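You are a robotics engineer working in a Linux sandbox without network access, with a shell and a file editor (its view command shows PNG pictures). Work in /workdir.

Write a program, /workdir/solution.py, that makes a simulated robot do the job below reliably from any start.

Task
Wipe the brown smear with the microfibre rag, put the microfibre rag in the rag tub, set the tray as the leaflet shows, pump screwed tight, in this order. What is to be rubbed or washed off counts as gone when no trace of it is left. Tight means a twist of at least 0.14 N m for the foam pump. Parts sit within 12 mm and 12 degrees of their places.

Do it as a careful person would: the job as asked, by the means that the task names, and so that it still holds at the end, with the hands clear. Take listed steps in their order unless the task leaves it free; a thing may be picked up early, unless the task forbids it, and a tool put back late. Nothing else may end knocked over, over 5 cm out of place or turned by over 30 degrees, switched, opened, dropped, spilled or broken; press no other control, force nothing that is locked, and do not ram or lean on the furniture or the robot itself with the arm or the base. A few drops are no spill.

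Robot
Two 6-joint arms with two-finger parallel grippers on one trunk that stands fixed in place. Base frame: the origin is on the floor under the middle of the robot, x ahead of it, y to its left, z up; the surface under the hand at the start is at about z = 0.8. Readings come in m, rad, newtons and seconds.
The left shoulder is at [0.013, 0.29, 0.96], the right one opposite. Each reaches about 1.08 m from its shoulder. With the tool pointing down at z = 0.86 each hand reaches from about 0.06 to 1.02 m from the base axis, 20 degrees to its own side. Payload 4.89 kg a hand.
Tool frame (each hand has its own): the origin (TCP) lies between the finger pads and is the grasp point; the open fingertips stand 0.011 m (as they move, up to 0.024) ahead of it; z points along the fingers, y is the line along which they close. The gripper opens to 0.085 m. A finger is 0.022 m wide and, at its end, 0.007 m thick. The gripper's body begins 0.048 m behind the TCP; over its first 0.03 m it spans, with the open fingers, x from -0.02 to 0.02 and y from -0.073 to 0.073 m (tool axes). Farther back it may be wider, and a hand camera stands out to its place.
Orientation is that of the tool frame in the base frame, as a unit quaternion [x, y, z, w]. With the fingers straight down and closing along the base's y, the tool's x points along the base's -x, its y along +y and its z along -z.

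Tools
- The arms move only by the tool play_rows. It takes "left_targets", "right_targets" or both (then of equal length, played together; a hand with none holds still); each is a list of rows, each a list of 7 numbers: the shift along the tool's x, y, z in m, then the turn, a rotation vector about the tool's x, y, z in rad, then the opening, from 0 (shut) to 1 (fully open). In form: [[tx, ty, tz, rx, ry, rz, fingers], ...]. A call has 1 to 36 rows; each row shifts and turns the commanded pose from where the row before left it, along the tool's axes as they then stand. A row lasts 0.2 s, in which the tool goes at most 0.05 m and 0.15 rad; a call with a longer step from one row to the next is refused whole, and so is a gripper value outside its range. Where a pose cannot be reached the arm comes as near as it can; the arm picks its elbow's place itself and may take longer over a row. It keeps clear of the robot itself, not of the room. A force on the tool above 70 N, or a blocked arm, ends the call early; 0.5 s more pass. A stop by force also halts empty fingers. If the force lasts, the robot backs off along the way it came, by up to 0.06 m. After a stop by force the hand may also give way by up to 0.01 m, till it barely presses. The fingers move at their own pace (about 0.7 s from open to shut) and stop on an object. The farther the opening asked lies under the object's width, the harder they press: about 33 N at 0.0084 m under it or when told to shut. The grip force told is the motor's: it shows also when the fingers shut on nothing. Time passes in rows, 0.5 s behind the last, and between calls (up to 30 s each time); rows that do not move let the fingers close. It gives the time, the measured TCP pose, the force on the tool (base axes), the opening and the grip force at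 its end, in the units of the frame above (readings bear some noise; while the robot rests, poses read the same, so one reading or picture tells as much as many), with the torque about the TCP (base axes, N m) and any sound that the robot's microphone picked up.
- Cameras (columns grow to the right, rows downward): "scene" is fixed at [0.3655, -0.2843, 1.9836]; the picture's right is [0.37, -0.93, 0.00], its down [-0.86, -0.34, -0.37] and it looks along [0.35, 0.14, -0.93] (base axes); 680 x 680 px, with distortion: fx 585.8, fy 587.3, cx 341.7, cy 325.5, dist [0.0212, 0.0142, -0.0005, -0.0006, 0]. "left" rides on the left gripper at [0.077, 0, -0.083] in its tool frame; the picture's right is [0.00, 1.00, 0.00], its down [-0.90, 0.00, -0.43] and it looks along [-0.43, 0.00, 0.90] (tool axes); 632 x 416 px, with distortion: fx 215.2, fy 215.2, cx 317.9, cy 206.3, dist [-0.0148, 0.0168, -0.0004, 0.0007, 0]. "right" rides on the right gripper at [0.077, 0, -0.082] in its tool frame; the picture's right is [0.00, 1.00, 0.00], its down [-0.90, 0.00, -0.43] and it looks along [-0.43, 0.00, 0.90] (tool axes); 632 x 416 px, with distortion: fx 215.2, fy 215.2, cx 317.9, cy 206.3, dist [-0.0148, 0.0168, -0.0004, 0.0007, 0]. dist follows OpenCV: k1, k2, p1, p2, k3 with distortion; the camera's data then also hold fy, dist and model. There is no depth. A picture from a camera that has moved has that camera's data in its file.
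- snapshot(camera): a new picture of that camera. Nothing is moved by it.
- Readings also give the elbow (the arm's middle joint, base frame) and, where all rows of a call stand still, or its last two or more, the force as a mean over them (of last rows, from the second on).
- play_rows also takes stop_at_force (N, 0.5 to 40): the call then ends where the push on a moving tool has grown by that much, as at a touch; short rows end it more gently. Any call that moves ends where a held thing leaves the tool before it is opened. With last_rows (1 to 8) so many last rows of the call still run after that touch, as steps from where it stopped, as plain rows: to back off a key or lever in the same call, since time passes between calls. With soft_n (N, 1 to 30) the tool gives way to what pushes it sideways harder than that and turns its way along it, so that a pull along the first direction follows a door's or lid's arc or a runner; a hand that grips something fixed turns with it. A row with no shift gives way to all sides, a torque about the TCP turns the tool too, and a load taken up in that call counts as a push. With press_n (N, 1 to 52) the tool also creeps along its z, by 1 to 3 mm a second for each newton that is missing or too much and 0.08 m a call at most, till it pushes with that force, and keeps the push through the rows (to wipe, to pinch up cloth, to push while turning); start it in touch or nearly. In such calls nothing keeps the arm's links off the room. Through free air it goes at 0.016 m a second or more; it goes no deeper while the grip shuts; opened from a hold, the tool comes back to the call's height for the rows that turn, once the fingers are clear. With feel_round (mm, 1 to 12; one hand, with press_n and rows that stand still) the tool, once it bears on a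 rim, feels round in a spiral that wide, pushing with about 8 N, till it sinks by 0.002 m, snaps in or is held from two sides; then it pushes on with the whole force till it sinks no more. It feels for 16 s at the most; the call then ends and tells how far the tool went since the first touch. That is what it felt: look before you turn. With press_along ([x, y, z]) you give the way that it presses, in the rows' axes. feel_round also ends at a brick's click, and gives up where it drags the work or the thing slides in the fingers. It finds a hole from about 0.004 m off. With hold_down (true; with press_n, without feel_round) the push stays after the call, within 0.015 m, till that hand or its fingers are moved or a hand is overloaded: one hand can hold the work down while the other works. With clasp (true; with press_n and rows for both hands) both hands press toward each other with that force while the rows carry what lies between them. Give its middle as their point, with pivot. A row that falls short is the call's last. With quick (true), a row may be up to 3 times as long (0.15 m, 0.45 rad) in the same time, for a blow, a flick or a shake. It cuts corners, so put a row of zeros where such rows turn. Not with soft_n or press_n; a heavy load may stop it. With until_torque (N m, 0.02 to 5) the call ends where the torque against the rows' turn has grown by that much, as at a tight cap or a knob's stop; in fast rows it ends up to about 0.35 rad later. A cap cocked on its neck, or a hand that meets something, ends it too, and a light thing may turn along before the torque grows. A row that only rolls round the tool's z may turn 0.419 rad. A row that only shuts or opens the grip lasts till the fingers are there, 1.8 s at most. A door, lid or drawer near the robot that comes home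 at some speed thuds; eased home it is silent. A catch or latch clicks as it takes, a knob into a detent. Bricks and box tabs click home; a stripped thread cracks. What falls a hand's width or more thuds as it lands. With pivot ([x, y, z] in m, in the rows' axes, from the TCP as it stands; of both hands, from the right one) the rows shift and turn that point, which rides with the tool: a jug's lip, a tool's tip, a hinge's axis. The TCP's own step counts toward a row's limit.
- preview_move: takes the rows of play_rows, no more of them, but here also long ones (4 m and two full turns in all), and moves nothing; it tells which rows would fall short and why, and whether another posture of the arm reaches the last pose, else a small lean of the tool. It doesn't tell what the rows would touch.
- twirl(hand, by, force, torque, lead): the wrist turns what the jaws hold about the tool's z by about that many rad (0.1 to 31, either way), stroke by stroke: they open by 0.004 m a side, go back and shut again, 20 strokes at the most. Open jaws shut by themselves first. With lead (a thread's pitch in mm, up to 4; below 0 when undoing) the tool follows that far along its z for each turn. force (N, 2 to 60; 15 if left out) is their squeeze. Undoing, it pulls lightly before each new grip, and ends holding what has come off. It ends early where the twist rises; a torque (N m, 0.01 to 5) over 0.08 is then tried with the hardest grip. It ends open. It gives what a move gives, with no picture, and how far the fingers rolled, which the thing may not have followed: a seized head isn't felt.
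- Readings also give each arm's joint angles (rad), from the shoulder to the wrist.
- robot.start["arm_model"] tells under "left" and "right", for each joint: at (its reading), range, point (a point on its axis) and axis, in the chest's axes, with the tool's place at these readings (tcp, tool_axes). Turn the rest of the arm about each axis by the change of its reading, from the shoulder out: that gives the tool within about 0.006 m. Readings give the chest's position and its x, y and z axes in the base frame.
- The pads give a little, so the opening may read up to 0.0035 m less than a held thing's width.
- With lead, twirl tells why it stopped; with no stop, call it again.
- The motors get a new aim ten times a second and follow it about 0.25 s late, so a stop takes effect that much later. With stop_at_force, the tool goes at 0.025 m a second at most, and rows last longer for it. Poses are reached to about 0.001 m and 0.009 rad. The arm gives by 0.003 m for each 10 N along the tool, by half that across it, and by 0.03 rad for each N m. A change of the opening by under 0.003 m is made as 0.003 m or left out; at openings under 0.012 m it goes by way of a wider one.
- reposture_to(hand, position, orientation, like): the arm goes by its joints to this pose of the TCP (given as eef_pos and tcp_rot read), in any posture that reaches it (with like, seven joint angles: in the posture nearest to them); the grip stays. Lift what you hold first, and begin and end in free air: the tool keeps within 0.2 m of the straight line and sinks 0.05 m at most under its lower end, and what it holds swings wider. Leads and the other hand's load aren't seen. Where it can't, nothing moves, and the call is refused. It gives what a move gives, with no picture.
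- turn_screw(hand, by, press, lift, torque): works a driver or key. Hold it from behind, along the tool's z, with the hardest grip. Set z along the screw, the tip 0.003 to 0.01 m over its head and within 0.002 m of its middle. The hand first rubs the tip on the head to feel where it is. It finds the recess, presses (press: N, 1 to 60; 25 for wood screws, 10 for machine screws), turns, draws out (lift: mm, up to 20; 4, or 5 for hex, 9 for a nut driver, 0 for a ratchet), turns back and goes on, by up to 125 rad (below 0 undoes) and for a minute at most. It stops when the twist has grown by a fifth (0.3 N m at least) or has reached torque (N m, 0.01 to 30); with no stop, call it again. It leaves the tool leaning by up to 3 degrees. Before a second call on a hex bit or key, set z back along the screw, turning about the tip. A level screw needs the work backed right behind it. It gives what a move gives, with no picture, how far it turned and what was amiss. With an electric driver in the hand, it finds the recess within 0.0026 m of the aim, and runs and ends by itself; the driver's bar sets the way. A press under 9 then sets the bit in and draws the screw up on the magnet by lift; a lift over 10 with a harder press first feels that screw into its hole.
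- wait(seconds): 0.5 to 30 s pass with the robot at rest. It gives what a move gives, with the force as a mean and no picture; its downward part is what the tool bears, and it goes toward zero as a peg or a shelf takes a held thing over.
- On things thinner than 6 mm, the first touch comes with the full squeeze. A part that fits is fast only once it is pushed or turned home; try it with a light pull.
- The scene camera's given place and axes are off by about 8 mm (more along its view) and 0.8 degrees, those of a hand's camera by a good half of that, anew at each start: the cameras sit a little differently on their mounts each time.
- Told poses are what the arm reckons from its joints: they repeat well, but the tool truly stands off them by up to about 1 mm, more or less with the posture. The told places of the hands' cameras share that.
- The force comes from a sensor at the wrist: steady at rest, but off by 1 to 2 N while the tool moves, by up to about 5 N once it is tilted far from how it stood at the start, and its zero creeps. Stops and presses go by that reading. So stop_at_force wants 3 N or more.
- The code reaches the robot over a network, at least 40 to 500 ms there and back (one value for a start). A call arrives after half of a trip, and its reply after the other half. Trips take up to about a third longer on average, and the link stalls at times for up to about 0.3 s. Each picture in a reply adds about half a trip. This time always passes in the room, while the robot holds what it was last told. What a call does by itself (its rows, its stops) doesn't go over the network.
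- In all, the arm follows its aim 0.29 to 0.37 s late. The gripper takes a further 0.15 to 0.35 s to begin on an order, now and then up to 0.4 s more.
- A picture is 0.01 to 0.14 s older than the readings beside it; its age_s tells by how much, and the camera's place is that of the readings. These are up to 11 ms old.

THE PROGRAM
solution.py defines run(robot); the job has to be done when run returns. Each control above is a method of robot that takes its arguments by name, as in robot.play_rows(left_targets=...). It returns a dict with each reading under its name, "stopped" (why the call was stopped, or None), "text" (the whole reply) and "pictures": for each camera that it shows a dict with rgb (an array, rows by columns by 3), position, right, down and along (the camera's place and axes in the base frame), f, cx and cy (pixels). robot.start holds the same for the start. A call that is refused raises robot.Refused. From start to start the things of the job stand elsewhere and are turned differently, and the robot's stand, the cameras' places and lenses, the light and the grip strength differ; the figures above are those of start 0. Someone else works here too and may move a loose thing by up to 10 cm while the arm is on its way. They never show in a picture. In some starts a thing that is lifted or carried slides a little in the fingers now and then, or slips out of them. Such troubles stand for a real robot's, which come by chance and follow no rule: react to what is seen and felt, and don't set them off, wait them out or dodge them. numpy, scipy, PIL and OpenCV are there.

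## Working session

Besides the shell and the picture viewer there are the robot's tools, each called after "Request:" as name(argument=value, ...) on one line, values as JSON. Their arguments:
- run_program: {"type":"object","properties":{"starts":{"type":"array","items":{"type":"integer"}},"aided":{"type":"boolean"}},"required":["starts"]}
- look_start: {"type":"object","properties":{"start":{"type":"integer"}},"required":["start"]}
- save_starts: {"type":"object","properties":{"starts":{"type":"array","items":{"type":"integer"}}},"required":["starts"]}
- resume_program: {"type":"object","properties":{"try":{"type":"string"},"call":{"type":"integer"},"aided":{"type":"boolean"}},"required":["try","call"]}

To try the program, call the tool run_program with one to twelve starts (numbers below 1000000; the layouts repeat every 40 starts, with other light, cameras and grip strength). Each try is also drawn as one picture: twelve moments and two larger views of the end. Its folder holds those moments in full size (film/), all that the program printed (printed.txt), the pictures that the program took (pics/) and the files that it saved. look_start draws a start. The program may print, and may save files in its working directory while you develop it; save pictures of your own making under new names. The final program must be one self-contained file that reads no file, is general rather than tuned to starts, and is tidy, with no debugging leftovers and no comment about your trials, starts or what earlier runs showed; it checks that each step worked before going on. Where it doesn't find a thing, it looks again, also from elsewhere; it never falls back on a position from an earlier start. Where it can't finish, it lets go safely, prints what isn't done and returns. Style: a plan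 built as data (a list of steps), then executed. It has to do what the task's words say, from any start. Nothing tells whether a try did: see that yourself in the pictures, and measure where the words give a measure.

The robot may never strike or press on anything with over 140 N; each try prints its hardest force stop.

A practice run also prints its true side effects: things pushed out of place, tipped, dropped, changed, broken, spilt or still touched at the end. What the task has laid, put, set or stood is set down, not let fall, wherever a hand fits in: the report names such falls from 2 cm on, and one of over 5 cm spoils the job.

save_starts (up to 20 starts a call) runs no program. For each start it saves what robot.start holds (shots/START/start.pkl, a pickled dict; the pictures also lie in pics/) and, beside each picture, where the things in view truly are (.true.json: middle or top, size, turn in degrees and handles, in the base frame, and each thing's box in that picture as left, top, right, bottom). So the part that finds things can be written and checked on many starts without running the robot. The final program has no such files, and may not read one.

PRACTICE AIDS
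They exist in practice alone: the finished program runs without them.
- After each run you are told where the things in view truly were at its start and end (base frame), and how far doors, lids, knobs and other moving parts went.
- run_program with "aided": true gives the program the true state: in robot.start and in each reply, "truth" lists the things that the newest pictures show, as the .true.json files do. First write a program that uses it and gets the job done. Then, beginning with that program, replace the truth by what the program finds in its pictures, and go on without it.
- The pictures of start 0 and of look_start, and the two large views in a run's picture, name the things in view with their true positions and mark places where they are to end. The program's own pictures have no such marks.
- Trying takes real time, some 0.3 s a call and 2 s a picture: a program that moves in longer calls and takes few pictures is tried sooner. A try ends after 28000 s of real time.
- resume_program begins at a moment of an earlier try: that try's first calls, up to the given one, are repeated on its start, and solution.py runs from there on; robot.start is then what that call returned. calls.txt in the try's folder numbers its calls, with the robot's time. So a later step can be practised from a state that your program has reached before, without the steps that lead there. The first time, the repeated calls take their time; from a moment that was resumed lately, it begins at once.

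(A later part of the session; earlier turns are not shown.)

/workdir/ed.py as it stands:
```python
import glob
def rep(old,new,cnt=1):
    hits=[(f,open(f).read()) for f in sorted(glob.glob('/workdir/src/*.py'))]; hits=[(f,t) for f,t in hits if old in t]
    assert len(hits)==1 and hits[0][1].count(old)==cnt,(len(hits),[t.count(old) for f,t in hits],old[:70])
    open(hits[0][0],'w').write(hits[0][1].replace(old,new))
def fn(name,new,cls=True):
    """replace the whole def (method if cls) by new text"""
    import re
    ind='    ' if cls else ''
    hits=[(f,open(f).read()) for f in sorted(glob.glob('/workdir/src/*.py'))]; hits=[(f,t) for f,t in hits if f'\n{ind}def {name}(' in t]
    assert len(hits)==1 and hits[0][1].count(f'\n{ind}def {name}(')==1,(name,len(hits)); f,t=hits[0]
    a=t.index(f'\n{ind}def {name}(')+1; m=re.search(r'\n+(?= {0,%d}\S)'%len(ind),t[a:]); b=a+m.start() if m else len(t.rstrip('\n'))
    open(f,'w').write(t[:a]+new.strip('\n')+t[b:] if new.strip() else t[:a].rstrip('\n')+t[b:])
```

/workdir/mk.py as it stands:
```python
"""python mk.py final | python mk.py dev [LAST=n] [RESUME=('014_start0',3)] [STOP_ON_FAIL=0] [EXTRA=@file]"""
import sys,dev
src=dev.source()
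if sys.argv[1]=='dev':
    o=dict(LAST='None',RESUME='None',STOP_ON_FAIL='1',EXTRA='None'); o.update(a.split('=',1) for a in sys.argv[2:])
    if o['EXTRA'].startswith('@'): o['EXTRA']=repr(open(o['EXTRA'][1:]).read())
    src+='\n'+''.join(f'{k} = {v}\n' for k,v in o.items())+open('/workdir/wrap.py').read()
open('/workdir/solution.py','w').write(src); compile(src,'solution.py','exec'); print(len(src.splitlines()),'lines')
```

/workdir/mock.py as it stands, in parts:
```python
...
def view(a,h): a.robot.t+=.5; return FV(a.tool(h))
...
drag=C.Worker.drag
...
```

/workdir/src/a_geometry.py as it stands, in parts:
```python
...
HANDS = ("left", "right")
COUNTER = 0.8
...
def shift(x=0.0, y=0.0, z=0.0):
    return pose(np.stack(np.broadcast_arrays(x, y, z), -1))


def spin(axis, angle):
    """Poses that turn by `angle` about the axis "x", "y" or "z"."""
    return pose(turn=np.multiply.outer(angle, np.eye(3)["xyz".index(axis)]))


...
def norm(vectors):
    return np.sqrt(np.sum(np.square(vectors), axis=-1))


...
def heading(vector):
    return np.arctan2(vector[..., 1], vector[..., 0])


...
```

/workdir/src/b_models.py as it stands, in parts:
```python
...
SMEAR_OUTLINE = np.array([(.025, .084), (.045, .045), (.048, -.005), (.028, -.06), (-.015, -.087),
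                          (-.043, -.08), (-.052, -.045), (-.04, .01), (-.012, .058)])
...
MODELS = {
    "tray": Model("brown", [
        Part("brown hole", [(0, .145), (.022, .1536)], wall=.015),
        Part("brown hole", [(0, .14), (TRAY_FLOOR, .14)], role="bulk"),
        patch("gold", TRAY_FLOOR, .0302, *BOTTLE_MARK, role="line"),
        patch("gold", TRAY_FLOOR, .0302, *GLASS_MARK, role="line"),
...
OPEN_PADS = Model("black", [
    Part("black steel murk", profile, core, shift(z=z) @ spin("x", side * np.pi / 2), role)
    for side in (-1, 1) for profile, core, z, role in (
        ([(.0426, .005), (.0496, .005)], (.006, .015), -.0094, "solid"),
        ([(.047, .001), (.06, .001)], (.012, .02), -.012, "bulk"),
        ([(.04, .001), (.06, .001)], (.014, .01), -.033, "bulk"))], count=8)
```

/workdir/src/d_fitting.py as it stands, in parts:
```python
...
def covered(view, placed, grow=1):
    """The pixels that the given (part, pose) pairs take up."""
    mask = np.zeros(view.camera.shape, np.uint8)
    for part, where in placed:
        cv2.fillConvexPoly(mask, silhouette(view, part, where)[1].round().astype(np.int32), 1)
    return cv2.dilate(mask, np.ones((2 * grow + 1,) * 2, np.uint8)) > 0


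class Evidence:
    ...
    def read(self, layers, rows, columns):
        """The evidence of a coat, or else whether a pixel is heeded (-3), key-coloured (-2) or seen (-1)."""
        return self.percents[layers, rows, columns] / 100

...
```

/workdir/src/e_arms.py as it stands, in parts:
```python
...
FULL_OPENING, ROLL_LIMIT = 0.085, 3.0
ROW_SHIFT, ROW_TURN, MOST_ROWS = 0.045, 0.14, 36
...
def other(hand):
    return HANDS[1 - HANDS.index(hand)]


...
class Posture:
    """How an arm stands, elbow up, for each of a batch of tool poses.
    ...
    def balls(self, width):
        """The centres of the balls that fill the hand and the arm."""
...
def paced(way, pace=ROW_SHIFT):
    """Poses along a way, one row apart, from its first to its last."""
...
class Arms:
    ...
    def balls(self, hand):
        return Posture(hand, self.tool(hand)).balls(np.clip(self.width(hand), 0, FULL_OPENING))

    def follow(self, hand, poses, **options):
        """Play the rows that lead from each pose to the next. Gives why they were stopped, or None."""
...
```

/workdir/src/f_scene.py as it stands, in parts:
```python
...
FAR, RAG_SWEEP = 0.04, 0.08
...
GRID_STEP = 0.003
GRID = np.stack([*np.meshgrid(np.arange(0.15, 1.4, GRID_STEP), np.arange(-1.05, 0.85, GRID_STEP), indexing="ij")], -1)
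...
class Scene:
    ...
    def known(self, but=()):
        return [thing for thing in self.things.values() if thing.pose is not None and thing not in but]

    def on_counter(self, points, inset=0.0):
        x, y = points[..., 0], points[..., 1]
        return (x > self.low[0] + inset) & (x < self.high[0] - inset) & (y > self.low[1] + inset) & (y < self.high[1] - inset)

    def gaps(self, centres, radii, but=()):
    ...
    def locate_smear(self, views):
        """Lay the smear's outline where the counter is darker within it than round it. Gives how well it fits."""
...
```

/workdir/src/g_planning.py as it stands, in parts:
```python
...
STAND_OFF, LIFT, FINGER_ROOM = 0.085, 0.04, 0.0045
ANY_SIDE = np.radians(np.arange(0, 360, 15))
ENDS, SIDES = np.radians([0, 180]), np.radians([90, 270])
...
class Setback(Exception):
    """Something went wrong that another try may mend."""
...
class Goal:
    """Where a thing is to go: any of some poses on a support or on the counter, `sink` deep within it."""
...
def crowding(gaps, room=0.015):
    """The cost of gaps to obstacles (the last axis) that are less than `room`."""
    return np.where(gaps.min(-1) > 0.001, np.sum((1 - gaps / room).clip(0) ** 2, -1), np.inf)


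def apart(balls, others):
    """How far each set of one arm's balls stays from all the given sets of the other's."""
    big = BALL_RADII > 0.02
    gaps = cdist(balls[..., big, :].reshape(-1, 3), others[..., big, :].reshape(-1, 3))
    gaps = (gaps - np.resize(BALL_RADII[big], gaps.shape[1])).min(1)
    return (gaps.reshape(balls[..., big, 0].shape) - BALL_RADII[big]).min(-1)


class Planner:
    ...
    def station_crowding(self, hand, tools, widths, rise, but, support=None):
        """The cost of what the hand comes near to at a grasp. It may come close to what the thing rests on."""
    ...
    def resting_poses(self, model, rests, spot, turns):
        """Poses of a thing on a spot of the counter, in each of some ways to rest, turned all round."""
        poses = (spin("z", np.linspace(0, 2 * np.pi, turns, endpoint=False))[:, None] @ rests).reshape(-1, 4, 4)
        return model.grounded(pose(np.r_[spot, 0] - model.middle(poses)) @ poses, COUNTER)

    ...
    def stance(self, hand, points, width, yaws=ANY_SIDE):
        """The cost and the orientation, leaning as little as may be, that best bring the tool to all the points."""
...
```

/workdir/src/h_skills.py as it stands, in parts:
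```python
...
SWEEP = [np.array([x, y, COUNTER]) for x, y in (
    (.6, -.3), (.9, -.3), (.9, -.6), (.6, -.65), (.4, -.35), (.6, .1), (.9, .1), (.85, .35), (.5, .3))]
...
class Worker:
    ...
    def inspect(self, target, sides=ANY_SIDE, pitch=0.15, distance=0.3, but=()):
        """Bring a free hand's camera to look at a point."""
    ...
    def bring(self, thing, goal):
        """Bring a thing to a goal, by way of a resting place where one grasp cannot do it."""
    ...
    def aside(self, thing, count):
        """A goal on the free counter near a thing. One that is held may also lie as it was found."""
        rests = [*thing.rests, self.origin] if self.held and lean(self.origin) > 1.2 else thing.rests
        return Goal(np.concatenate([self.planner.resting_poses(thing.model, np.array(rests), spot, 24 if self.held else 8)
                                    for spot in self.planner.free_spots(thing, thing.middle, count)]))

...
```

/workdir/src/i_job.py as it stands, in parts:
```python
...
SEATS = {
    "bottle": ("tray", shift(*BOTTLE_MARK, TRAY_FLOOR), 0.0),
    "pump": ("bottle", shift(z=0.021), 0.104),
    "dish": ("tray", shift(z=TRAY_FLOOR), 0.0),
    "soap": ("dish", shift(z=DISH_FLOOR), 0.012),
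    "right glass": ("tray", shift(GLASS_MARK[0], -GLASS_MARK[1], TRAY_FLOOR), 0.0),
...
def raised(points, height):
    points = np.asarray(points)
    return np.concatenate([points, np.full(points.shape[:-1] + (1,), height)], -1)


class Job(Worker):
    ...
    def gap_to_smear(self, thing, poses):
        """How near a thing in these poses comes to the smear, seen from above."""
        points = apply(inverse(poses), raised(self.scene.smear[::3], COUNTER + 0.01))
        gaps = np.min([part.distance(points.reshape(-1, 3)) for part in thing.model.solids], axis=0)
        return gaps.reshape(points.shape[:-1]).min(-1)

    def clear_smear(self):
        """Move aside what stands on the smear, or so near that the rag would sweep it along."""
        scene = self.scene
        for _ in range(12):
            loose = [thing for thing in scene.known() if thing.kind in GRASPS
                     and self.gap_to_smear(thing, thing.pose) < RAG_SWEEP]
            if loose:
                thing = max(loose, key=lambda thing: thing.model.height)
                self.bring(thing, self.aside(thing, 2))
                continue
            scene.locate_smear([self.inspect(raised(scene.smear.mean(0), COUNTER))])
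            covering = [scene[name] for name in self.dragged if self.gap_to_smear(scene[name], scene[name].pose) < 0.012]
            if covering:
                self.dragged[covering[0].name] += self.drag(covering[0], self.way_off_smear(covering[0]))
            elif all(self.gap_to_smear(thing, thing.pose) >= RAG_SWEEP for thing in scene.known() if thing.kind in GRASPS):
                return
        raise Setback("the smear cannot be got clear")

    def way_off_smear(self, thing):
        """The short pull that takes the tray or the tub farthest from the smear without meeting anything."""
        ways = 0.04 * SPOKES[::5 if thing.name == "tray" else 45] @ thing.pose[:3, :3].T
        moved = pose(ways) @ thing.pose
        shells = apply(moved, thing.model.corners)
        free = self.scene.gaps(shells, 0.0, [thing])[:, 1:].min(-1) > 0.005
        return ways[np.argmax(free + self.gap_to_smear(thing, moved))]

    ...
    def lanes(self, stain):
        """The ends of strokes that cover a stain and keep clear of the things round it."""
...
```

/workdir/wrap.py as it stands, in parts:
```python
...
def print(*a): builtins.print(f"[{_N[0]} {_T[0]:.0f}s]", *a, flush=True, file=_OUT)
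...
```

```bash
cd /workdir && cat src/d_fitting.py; python mk.py final; cat > lint.py <<'E'
import ast,re,collections
src=open('solution.py').read(); t=ast.parse(src)
uses=collections.Counter()
for n in ast.walk(t):
    if isinstance(n,ast.Name) and isinstance(n.ctx,ast.Load): uses[n.id]+=1
    if isinstance(n,ast.Attribute) and isinstance(n.ctx,ast.Load): uses[n.attr]+=1
for n in ast.walk(t):
    if isinstance(n,(ast.FunctionDef,ast.ClassDef)) and not uses[n.name] and not n.name.startswith('__'): print('unused def',n.name)
    if isinstance(n,ast.Attribute) and isinstance(n.ctx,ast.Store) and not uses[n.attr]: print('unused attr',n.attr)
    if isinstance(n,ast.alias) and not uses[n.asname or n.name]: print('unused import',n.name)
    if isinstance(n,ast.FunctionDef):
        ld={m.id for m in ast.walk(n) if isinstance(m,ast.Name) and isinstance(m.ctx,ast.Load)}
        st={m.id for m in ast.walk(n) if isinstance(m,ast.Name) and isinstance(m.ctx,ast.Store)}|{a.arg for a in n.args.args}
        for x in st-ld-{'_','self'}: print('unused local',n.name,x)
for n in t.body:
    if isinstance(n,ast.Assign):
        for m in ast.walk(n):
            if isinstance(m,ast.Name) and isinstance(m.ctx,ast.Store) and not uses[m.id]: print('unused const',m.id)
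print('long',[i+1 for i,l in enumerate(src.splitlines()) if len(l)>120].__len__(), max(map(len,src.splitlines())))
E
python lint.py
```

```text
# ------------------------------------------------------------------ finding models in pictures

WELL_BACKED, UNBACKED = 0.5, 0.32


def silhouette(view, part, where):
    """The part's corners that lie on its outline in the picture, in their order, and their pixels."""
    pixels = view.project(apply(where, part.corners)).clip(-4000, 4000)
    order = cv2.convexHull(pixels.astype(np.float32), returnPoints=False)[:, 0]
    return part.corners[order], pixels[order]


def covered(view, placed, grow=1):
    """The pixels that the given (part, pose) pairs take up."""
    mask = np.zeros(view.camera.shape, np.uint8)
    for part, where in placed:
        cv2.fillConvexPoly(mask, silhouette(view, part, where)[1].round().astype(np.int32), 1)
    return cv2.dilate(mask, np.ones((2 * grow + 1,) * 2, np.uint8)) > 0


class Evidence:
    """How far each pixel of a view speaks for each of a model's coats, and against the bare ground.

    Pixels that are `masked` tell nothing, but water the rest down by the share `doubt`.
    """

    def __init__(self, view, model, masked=False, doubt=0.0):
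        self.view, self.model = view, model
        self.seen = ~(view.unseen | masked)
        heeded = self.seen + doubt * (masked & ~view.unseen)
        layers = []
        for coat in model.coats:
            own = view.chance(coat)
            ground = view.chance([paint for paint in GROUND if paint not in coat] or GROUND[:1])
            layers.append((own - ground - 0.25 * (1 - own - ground)) * self.seen)
        layers += [heeded, view.chance([model.key]) * self.seen, self.seen]
        self.percents = np.pad([(100 * layer).astype(np.int8) for layer in layers], ((0, 0), (1, 1), (1, 1)))

    def read(self, layers, rows, columns):
        """The evidence of a coat, or else whether a pixel is heeded (-3), key-coloured (-2) or seen (-1)."""
        return self.percents[layers, rows, columns] / 100

    def look_up(self, poses, points, normals):
        """For points of the model: how squarely they face the camera, and their rows and columns."""
        camera = self.view.camera
        relative = inverse(self.view.pose) @ poses
        local = apply(relative, points)
        facing = -np.sum(normals @ np.swapaxes(relative[:, :3, :3], 1, 2) * local, -1) / norm(local)
        pixels = local[..., :2] / np.maximum(local[..., 2:], 1e-3) * camera.focal + camera.centre + 1.5
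        return (facing, pixels[..., 1].clip(0, camera.shape[0] + 1).astype(int),
                pixels[..., 0].clip(0, camera.shape[1] + 1).astype(int))

    def sums(self, poses):
        """Per pose and coat, with the halo last: the summed evidence, the seen weight, the whole weight."""
        model = self.model
        facing, rows, columns = self.look_up(poses, model.points, model.normals)
        weight, groups = facing.clip(0), np.eye(len(model.coats))[model.coat_of]
        body = [(weight * value) @ groups for value in (
            self.read(model.coat_of, rows, columns), self.read(-3, rows, columns), 1.0)]
        facing, rows, columns = self.look_up(poses, model.halo, model.halo_normals)
        weight = (1 - np.abs(facing) / 0.35).clip(0)
        halo = [(weight * value).sum(1) for value in (self.read(-2, rows, columns), self.read(-1, rows, columns), 1.0)]
        return np.stack([np.c_[b, h] for b, h in zip(body, halo)])


def scores(evidence, poses):
    """How well each pose agrees with the views (-1 to 1), and how many whole views of it there are."""
    sums = [entry.sums(poses) for entry in evidence]
    sight = sum(entry[1, :, :-1].sum(1) / entry[2, :, :-1].sum(1) for entry in sums)
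    value, seen, whole = sum(sums)
    means = value / (seen + 0.25 * whole / len(evidence) + 1e-6) * 1.25 ** (1 / np.maximum(sight, 1))[:, None]
    weights = np.sqrt(whole[:, :-1] + 1.0)
    return np.sum(means[:, :-1] * weights, 1) / weights.sum(1) - means[:, -1], sight


def proposals(evidence, rests, level, count=250):
    """Poses that put some key-coloured point of the model on a pixel of that colour."""
    model, view = evidence.model, evidence.view
    strength = blurred(view.chance([model.key]) * evidence.seen, 1.0)
    strength = (strength > 0.35) * strength / np.sqrt(cv2.blur(strength, (31, 31)) + 0.01)
    if not strength.any():
        return np.zeros((0, 4, 4))
    total = np.cumsum(strength.ravel(), dtype=float)
    pixels = view.camera.pixels.reshape(-1, 2)[np.searchsorted(total, RANDOM.random(count) * total[-1])]
    keyed = np.array([model.key in coat for coat in model.coats])[model.coat_of]
    poses = spin("z", RANDOM.uniform(-np.pi, np.pi, count)) @ rests[RANDOM.integers(len(rests), size=count)]
    points = apply(poses, RANDOM.choice(model.points[keyed], count)[:, None])[:, 0]
    return pose(view.on_level(pixels, level + points[:, 2]) - points) @ poses


def freedom(shifts, turns, axes=np.eye(3)):
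    """The motions (columns: shift and turn) that are a given size along and about each of the axes."""
    return np.kron(np.eye(2), axes) * np.r_[np.ones(3) * shifts, np.ones(3) * turns]


def climb(evidence, poses, motions, allowed=None, rounds=6):
    """The best pose that ever smaller random motions lead to from the given ones."""
    def rate(tried):
        return scores(evidence, tried)[0] - (0 if allowed is None else 2 * ~allowed(tried))

    values = rate(poses)
    for k in range(rounds):
        keep = np.argsort(-values)[:max(3, 24 >> k)]
        steps = 0.7 ** k * RANDOM.normal(size=(240 // len(keep), len(keep), 6)) @ motions.T
        steps[0] = 0
        tried = nudged(poses[keep], steps, evidence[0].model.centre)
        values = rate(tried.reshape(-1, 4, 4)).reshape(steps.shape[:2])
        poses, values = tried[values.argmax(0), np.arange(len(keep))], values.max(0)
    return poses[values.argmax()]


ROUND = np.linspace(0, 2 * np.pi, 180, endpoint=False)
SPOKES = np.c_[np.cos(ROUND), np.sin(ROUND), 0 * ROUND]
APART = np.abs(wrap(ROUND - ROUND[:, None]))


def label_votes(evidence, where):
    """For each angle round a labelled thing, how well a view agrees with its label being centred there."""
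    radius, low, high, span = evidence.model.label
    points = radius * SPOKES + np.linspace(low + 0.004, high - 0.004, 9)[:, None, None] * UP
    facing, rows, columns = evidence.look_up(where[None], points.reshape(-1, 3), np.tile(SPOKES, (9, 1)))
    paper = np.pad(evidence.view.chance(LABEL_PAINTS) * evidence.seen, 1)[rows, columns]
    votes = ((facing - 0.3).clip(0) * (paper - evidence.read(-2, rows, columns))).reshape(9, -1).mean(0)
    return ((np.radians(span) - APART) / ROUND[1] + 0.5).clip(0, 1) @ votes


def nozzle_votes(evidence, where):
    """For each angle round the pump, how well a view agrees with its nozzle pointing there."""
    points = (np.linspace(0.021, 0.032, 5)[:, None, None] * SPOKES + NOZZLE_HEIGHT * UP).reshape(-1, 3)
    _, rows, columns = evidence.look_up(where[None], points, points)
    key, seen = evidence.read(slice(-2, None), rows, columns)
    eye = apply(inverse(where), evidence.view.eye[None])[0]
    hidden = np.any([part.screens(eye, points, 10.0 if "mint" in part.paints else 1.0, 0.002)
                     for part in evidence.model.solids[:-1]], axis=0)
    sunken = apply(where, points)[:, 2] < COUNTER + 0.001
    votes = (~hidden * (key - 0.35 * seen) - 2 * sunken).reshape(5, -1).mean(0) - 0.1 * (SPOKES @ where[2, :3]).clip(0)
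    return (APART < NOZZLE_SPAN) @ votes


def front_of(votes):
    """The angle that the votes speak for, and the doubt in it."""
    belief = np.exp((votes - votes.max()) / 0.25)
    mean = belief @ np.exp(1j * ROUND) / belief.sum()
    offsets = wrap(ROUND - np.angle(mean))
    return ROUND[np.argmax(belief * (2 - np.abs(offsets).clip(max=1)))], np.sqrt(belief @ offsets ** 2 / belief.sum())


def outline(view, model, where):
    """Per part, points along its visible outline and their outward normals in the picture."""
    eye = apply(inverse(where), view.eye[None])[0]
    for part in model.parts:
        towards = eye - part.middle[:3, 3]
        if part.role == "bulk" or (part.flat and towards @ part.middle[:3, 2] < 0.25 * norm(towards)):
            continue
        corners, pixels = silhouette(view, part, where)
        if len(corners) < 3:
            continue
        sides = np.roll(pixels, -1, 0) - pixels
        ends = np.r_[0, np.cumsum(norm(sides))]
        along = np.linspace(0, ends[-1], int(np.clip(ends[-1] / 2.5, 6, 150)), endpoint=False)
        k = np.searchsorted(ends, along, side="right") - 1
        share = ((along - ends[k]) / norm(sides)[k])[:, None]
        points = corners[k] * (1 - share) + np.roll(corners, -1, 0)[k] * share
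        keep = np.ones(len(points), bool)
        for other in model.solids:
            if other is not part and not part.flat:
                keep &= ~other.screens(eye, points, 10.0 if other.paints[0] == part.paints[0] else 1.0)
        if keep.any():
            yield part, points[keep], (sides[k] @ [[0, -1], [1, 0]] / norm(sides)[k, None])[keep]


def edge_gaps(view, model, where, reach, seen):
    """Match a model's outline to the edges within `reach` pixels of it.

    Gives the outline's seen points, the pixels that each moves outward per metre along the
    base axes, the pixels by which it should, the trust in that, and the edge's contrast over the grain.
    """
    offsets = np.arange(-reach - 2, reach + 2.1, 0.5)
    found = [(np.zeros((0, 3)), np.zeros((0, 3)), np.zeros(0), np.zeros(0), np.zeros(0))]
    for part, points, normals in outline(view, model, where):
        points = apply(where, points)
        grid = view.project(points)[:, None] + offsets[:, None] * normals[:, None]

        def profile(image):
            return sum(sampled(image, grid + k * normals[:, None, ::-1] * [1, -1]) for k in (-1, 0, 1)) / 3

        colour = profile(view.colour)
        if part.role == "line":
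            light = colour.mean(-1) * (1 if part.paints == ("gold",) else -1)
            sharpness = 2 * light[:, 4:-4] - light[:, :-8] - light[:, 8:]
            merit = (light[:, 4:-4] - np.maximum(light[:, :-8], light[:, 8:])) / 0.12
        else:
            sharpness = norm(colour[:, 6:-2] - colour[:, 2:-6])
            own = profile(view.chance(part.paints))
            merit = (0.25 + 0.75 * (own[:, :-8] - own[:, 8:])).clip(0) * np.sqrt(sharpness / 0.15)
        rows = np.arange(len(points))[:, None]
        k = np.argmax(merit * (1 - 0.3 * np.abs(offsets[4:-4]) / reach), 1)[:, None]
        trust = merit[rows, k][:, 0].clip(0, 1) ** 2
        near = (k + np.arange(-2, 3)).clip(1, merit.shape[1] - 2)
        k = near[rows, sharpness[rows, near].argmax(1)[:, None]]
        before, peak, after = sharpness[rows, k + np.arange(-1, 2)].T
        gaps = offsets[4:-4][k[:, 0]] + (0.25 * (before - after) / np.minimum(before - 2 * peak + after, -1e-6)).clip(-0.3, 0.3)
        keep = sampled(seen.view(np.uint8), grid[rows, k + [0, 4, 8]]).min(1) > 0
        local = (points - view.eye) @ view.pose[:3, :3]
        across = normals * view.camera.focal / local[:, 2:]
        pulls = np.c_[across, -np.sum(across * local[:, :2], 1) / local[:, 2]] @ view.pose[:3, :3].T
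        found.append([column[keep] for column in (points, pulls, gaps, trust, peak - 1.5 * view.grain)])
    return [np.concatenate(column) for column in zip(*found)]


def balance(edges, reach, about):
    """The normal equations for a shift and a turn about a point that would close the gaps."""
    points, pulls, gaps, trust, _ = edges
    rows = np.c_[pulls, np.cross(points - about, pulls)]
    weights = trust / (1 + (gaps / (0.3 * reach)) ** 2) ** 2 / 3.0
    return rows.T @ (weights[:, None] * rows), rows.T @ (weights * gaps)


def fitted(evidence, start, motions, reaches=(5, 3, 2, 2)):
    """The pose within about `motions` of `start` whose outline lies on the pictures' edges."""
    where, moved, model = start, np.zeros(6), evidence[0].model
    for reach in reaches:
        edges = zip(*(edge_gaps(entry.view, model, where, reach, entry.seen) for entry in evidence))
        stiffness, force = balance(map(np.concatenate, edges), reach, model.middle(where))
        step = np.linalg.solve(motions.T @ stiffness @ motions + np.eye(6), motions.T @ force - moved)
        moved += step
        where = nudged(where, motions @ step, model.centre)
    return where


def backing(evidence, where):
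    """The share of the model's seen outline that lies on edges of the pictures, more or less as its colours agree."""
    edges = zip(*(edge_gaps(entry.view, entry.model, where, 4, entry.seen) for entry in evidence))
    _, _, gaps, _, contrast = map(np.concatenate, edges)
    share = np.sum((1.8 - np.abs(gaps)).clip(0, 1) * (contrast / 0.05).clip(0, 1)) / (len(gaps) + 5)
    return share + 0.25 * scores(evidence, where[None])[0][0]


def best_fit(evidence, starts, motions, reaches, favour=0.0):
    """The best backed of the fits from several poses, and its backing. The first pose may be favoured."""
    fits = []
    for start in starts:
        where = fitted(evidence, start, motions, reaches)
        fits.append((where, backing(evidence, where)))
        if fits[-1][1] + favour > 0.85:
            break
    return max(fits, key=lambda fit: fit[1] + favour * (fit is fits[0]))


def marks_aligned(views, tray):
    """The tray's pose turned to where its printed marks show best."""
    turned = tray @ spin("z", np.radians(np.arange(-30, 31, 3)) - heading(tray[:3, 0]))
    return max(turned, key=lambda where: sum(
        edge_gaps(view, MODELS["tray"], where, 2, ~view.unseen)[3].sum() for view in views))


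def calibrate(views, tray):
    """Correct the cameras' mounts by their views of the tray and of their own open finger pads."""
    cameras = list(dict.fromkeys(view.camera for view in views))
    slack = np.concatenate([[.02, .02, 1e-4, 1e-4, 1e-4, .2]] + [np.repeat([.006, .008], 3)] * len(cameras)
                           + [np.repeat([5e-4, 1.2e-3], 3)] * len(views))
    state = np.zeros(len(slack))
    tools, start = [view.tool for view in views], tray
    for reach in (14, 9, 6, 4, 3, 2, 2, 2):
        stiffness, force = np.diag(slack ** -2.0), -state / slack ** 2
        for k, view in enumerate(views):
            mount = 6 + 6 * cameras.index(view.camera) + np.arange(6)
            stray = 6 + 6 * len(cameras) + 6 * k + np.arange(6)
            for model, where, unseen in ((MODELS["tray"], tray, view.unseen), (OPEN_PADS, view.tool, view.camera.blind)):
                motion = np.zeros((6, len(slack)))
                motion[:, mount] = -np.kron(np.eye(2), view.pose[:3, :3])
                if where is tray:
                    motion[:, stray] = -np.eye(6)
                    motion[:, :6] = np.eye(6)
                    motion[:3, 5] = np.cross(UP, view.eye - tray[:3, 3])
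                matrix, vector = balance(edge_gaps(view, model, where, reach, ~unseen), reach, view.eye)
                stiffness += motion.T @ matrix @ motion
                force += motion.T @ vector
        state += np.linalg.solve(stiffness, force)
        steps = state.reshape(-1, 6)
        tray = nudged(start, steps[0], np.zeros(3))
        for camera, step in zip(cameras, steps[1:]):
            camera.mount = camera.told_mount @ pose(step[:3], step[3:])
        for view, tool, step in zip(views, tools, steps[1 + len(cameras):]):
            view.tool = nudged(tool, step, view.camera.mount[:3, 3])
            view.mask_robot()
    return tray
2185 lines
unused def run
long 22 135
```

```bash
cd /workdir && awk 'length>120 {print FILENAME":"FNR": "$0}' src/*.py
```

```text
src/d_fitting.py:204:         gaps = offsets[4:-4][k[:, 0]] + (0.25 * (before - after) / np.minimum(before - 2 * peak + after, -1e-6)).clip(-0.3, 0.3)
src/d_fitting.py:271:             for model, where, unseen in ((MODELS["tray"], tray, view.unseen), (OPEN_PADS, view.tool, view.camera.blind)):
src/f_scene.py:88:         return (x > self.low[0] + inset) & (x < self.high[0] - inset) & (y > self.low[1] + inset) & (y < self.high[1] - inset)
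src/f_scene.py:105:         screens = [] if but is None else [(part, thing.pose) for thing in self.known(but) for part in thing.model.solids]
src/f_scene.py:126:         shape = cv2.fillConvexPoly(np.zeros((81, 81), np.float32), (SMEAR_OUTLINE[:, ::-1] / GRID_STEP + 40.5).astype(np.int32), 1)
src/f_scene.py:128:         fit = cv2.filter2D((dark / 0.2 - 1) * (seen & self.on_counter(GRID, 0.04)), -1, shape / shape.sum() - rim / rim.sum())
src/f_scene.py:138:         spots &= ~(view.unseen | covered(view, [(part, thing.pose) for thing in self.known() for part in thing.model.solids], 5))
src/f_scene.py:235:             starts = [start @ shift(z=along) for along in (0, -0.012, 0.012, -0.024, 0.024) for start in (where, turned)]
src/g_planning.py:48:                    (.025, ANY_SIDE, .127, .006, 2.5), (.0314, ANY_SIDE, .143, .006, 3), (.0044, ANY_SIDE, .042, .004, 4)),
src/g_planning.py:150:             costs[:, live] += self.station_crowding(hand, picks[usable[live]], grasps.widths[usable[live]], LIFT, [thing])
src/g_planning.py:276:                 totals += crowding(apart(Posture(hand, tools).balls(FULL_OPENING), self.arms.balls(other(hand)))[:, None] - 0.05, 0.05)
src/g_planning.py:324:                 legs = [paced(leg, pace)[1:] for leg, pace in ((way[:5], 0.022), (way[4:-4], ROW_SHIFT), (way[-5:], 0.022))
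src/h_skills.py:140:         """A view of the held thing by the other hand's camera, from about where the fingers point, if one can be had."""
src/h_skills.py:229:         for neighbour in sorted(self.scene.known([thing, *seated]), key=lambda rival: norm(rival.middle - thing.middle)):
src/h_skills.py:239:         return Goal(np.concatenate([self.planner.resting_poses(thing.model, np.array(rests), spot, 24 if self.held else 8)
src/h_skills.py:248:         cost, turn, hand = min((self.planner.stance(hand, [first], 0.03, heading(way) + ENDS) + (hand,) for hand in HANDS),
src/i_job.py:105:             covering = [scene[name] for name in self.dragged if self.gap_to_smear(scene[name], scene[name].pose) < 0.012]
src/i_job.py:108:             elif all(self.gap_to_smear(thing, thing.pose) >= RAG_SWEEP for thing in scene.known() if thing.kind in GRASPS):
src/i_job.py:125:         for spot in [raised(self.rag.mean(0), COUNTER)] * bool(len(self.rag)) + [self.scene["tray"].middle] + SWEEP[::-1]:
src/i_job.py:183:         points = np.concatenate([stain.mean(0)[None]] + [lane[[0, 1, 0]] for lane in lanes + lanes[::-1]] + [stain.mean(0)[None]])
src/i_job.py:312:         """The grip on the collar, with the nozzle clear of the fingers, that leaves most room to turn; and that room."""
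src/i_job.py:340:             arms.follow(hand, shift(z=np.r_[0, np.full(len(angles) - 2, -0.007), 0]) @ spin("z", np.r_[angles[1:], angle]))
```

```bash
cd /workdir && cp -r src src_bak27 && python - <<'E'
from ed import *
rep('''        gaps = offsets[4:-4][k[:, 0]] + (0.25 * (before - after) / np.minimum(before - 2 * peak + after, -1e-6)).clip(-0.3, 0.3)
''','''        bend = np.minimum(before - 2 * peak + after, -1e-6)
        gaps = offsets[4:-4][k[:, 0]] + (0.25 * (before - after) / bend).clip(-0.3, 0.3)
''')
rep('''in ((MODELS["tray"], tray, view.unseen), (OPEN_PADS, view.tool, view.camera.blind)):''','''in ((MODELS["tray"], tray, view.unseen),
                                         (OPEN_PADS, view.tool, view.camera.blind)):''')
rep('''        x, y = points[..., 0], points[..., 1]
        return (x > self.low[0] + inset) & (x < self.high[0] - inset) & (y > self.low[1] + inset) & (y < self.high[1] - inset)
''','''        x, y, low, high = points[..., 0], points[..., 1], self.low + inset, self.high - inset
        return (x > low[0]) & (x < high[0]) & (y > low[1]) & (y < high[1])

    def solids(self, but=()):
        return [(part, thing.pose) for thing in self.known(but) for part in thing.model.solids]
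''')
rep('''screens = [] if but is None else [(part, thing.pose) for thing in self.known(but) for part in thing.model.solids]''','''screens = [] if but is None else self.solids(but)''')
rep('''        shape = cv2.fillConvexPoly(np.zeros((81, 81), np.float32), (SMEAR_OUTLINE[:, ::-1] / GRID_STEP + 40.5).astype(np.int32), 1)
''','''        corners = (SMEAR_OUTLINE[:, ::-1] / GRID_STEP + 40.5).astype(np.int32)
        shape = cv2.fillConvexPoly(np.zeros((81, 81), np.float32), corners, 1)
''')
rep('''        fit = cv2.filter2D((dark / 0.2 - 1) * (seen & self.on_counter(GRID, 0.04)), -1, shape / shape.sum() - rim / rim.sum())
''','''        darker = (dark / 0.2 - 1) * (seen & self.on_counter(GRID, 0.04))
        fit = cv2.filter2D(darker, -1, shape / shape.sum() - rim / rim.sum())
''')
rep('''covered(view, [(part, thing.pose) for thing in self.known() for part in thing.model.solids], 5))''','''covered(view, self.solids(), 5))''')
rep('''            starts = [start @ shift(z=along) for along in (0, -0.012, 0.012, -0.024, 0.024) for start in (where, turned)]
''','''            starts = [start @ shift(z=0.012 * k) for k in (0, -1, 1, -2, 2) for start in (where, turned)]
''')
rep('''(.0314, ANY_SIDE, .143, .006, 3), (.0044''','''(.0314, ANY_SIDE, .143, .006, 3),
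                   (.0044''')
rep('''            costs[:, live] += self.station_crowding(hand, picks[usable[live]], grasps.widths[usable[live]], LIFT, [thing])
''','''            tried = usable[live]
            costs[:, live] += self.station_crowding(hand, picks[tried], grasps.widths[tried], LIFT, [thing])
''')
rep('''                totals += crowding(apart(Posture(hand, tools).balls(FULL_OPENING), self.arms.balls(other(hand)))[:, None] - 0.05, 0.05)
''','''                between_arms = apart(Posture(hand, tools).balls(FULL_OPENING), self.arms.balls(other(hand)))
                totals += crowding(between_arms[:, None] - 0.05, 0.05)
''')
rep('''                legs = [paced(leg, pace)[1:] for leg, pace in ((way[:5], 0.022), (way[4:-4], ROW_SHIFT), (way[-5:], 0.022))
                        if not np.allclose(leg[0], leg[-1], atol=1e-4)]
                return np.concatenate([way[:1], *legs])
''','''                legs = (way[:5], 0.022), (way[4:-4], ROW_SHIFT), (way[-5:], 0.022)
                return np.concatenate([way[:1], *(paced(leg, pace)[1:] for leg, pace in legs
                                                  if not np.allclose(leg[0], leg[-1], atol=1e-4))])
''')
rep('''"""A view of the held thing by the other hand's camera, from about where the fingers point, if one can be had."""''','''"""A view of the held thing by the other hand's camera, from beyond the fingers, if one can be had."""''')
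rep('''        for neighbour in sorted(self.scene.known([thing, *seated]), key=lambda rival: norm(rival.middle - thing.middle)):
''','''        loose = self.scene.known([thing, *seated])
        for neighbour in sorted(loose, key=lambda rival: norm(rival.middle - thing.middle)):
''')
rep('''        return Goal(np.concatenate([self.planner.resting_poses(thing.model, np.array(rests), spot, 24 if self.held else 8)
''','''        turns = 24 if self.held else 8
        return Goal(np.concatenate([self.planner.resting_poses(thing.model, np.array(rests), spot, turns)
''')
rep('''        cost, turn, hand = min((self.planner.stance(hand, [first], 0.03, heading(way) + ENDS) + (hand,) for hand in HANDS),
                               key=lambda option: option[0])
''','''        options = [(*self.planner.stance(hand, [first], 0.03, heading(way) + ENDS), hand) for hand in HANDS]
        cost, turn, hand = min(options, key=lambda option: option[0])
''')
fn('clear_smear','''
    def in_the_way(self, things, room):
        return [thing for thing in things if self.gap_to_smear(thing, thing.pose) < room]

    def clear_smear(self):
        """Move aside what stands on the smear, or so near that the rag would sweep it along."""
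        scene = self.scene
        parts = [scene[name] for name in SEATS]
        for _ in range(12):
            if loose := self.in_the_way(parts, RAG_SWEEP):
                thing = max(loose, key=lambda thing: thing.model.height)
                self.bring(thing, self.aside(thing, 2))
                continue
            scene.locate_smear([self.inspect(raised(scene.smear.mean(0), COUNTER))])
            if covering := self.in_the_way([scene[name] for name in self.dragged], 0.012):
                self.dragged[covering[0].name] += self.drag(covering[0], self.way_off_smear(covering[0]))
            elif not self.in_the_way(parts, RAG_SWEEP):
                return
        raise Setback("the smear cannot be got clear")
''')
rep('''        return [thing for thing in things if self.gap_to_smear(thing, thing.pose) < room]''','''        return [thing for thing in things if thing.pose is not None and self.gap_to_smear(thing, thing.pose) < room]''')
rep('''        for spot in [raised(self.rag.mean(0), COUNTER)] * bool(len(self.rag)) + [self.scene["tray"].middle] + SWEEP[::-1]:
''','''        last_seen = [raised(self.rag.mean(0), COUNTER)] if len(self.rag) else []
        for spot in last_seen + [self.scene["tray"].middle] + SWEEP[::-1]:
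''')
rep('''        points = np.concatenate([stain.mean(0)[None]] + [lane[[0, 1, 0]] for lane in lanes + lanes[::-1]] + [stain.mean(0)[None]])
''','''        points = np.vstack([stain.mean(0), *(lane[[0, 1, 0]] for lane in lanes + lanes[::-1]), stain.mean(0)])
''')
rep('''"""The grip on the collar, with the nozzle clear of the fingers, that leaves most room to turn; and that room."""''','''"""The grip on the collar, clear of the nozzle, that leaves most room to turn; and that room."""''')
rep('''            arms.follow(hand, shift(z=np.r_[0, np.full(len(angles) - 2, -0.007), 0]) @ spin("z", np.r_[angles[1:], angle]))
''','''            lifts = np.r_[0, np.full(len(angles) - 2, -0.007), 0]
            arms.follow(hand, shift(z=lifts) @ spin("z", np.r_[angles[1:], angle]))
''')
E
python mk.py final; python lint.py; export OMP_NUM_THREADS=1; python mock.py '[3,29,39]'; python mk.py dev STOP_ON_FAIL=0
```

```text
2200 lines
unused def run
long 0 120
3 650s cpu 19 ease -0.0 drag tray [-0.01 -0.04]; drag tray [-0.01 -0.04]; l>tub; l>tub; drag tray [0.02 0.08]; bottle@0.08; pump:r c2.4 t7 aside
29 663s cpu 18 ease 0.5 drag tub [-0.    0.04]; drag tub [-0.    0.04]; l>tub; l>tub; drag tub [ 0.01 -0.08]; bottle@0.08
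39 651s cpu 21 ease 0.2 l>tub; l>tub; bottle@0.08; pump:r c7.8 t33 aside; pump w0.0366 c7.8 t33 out[0. 0.]
2285 lines
```

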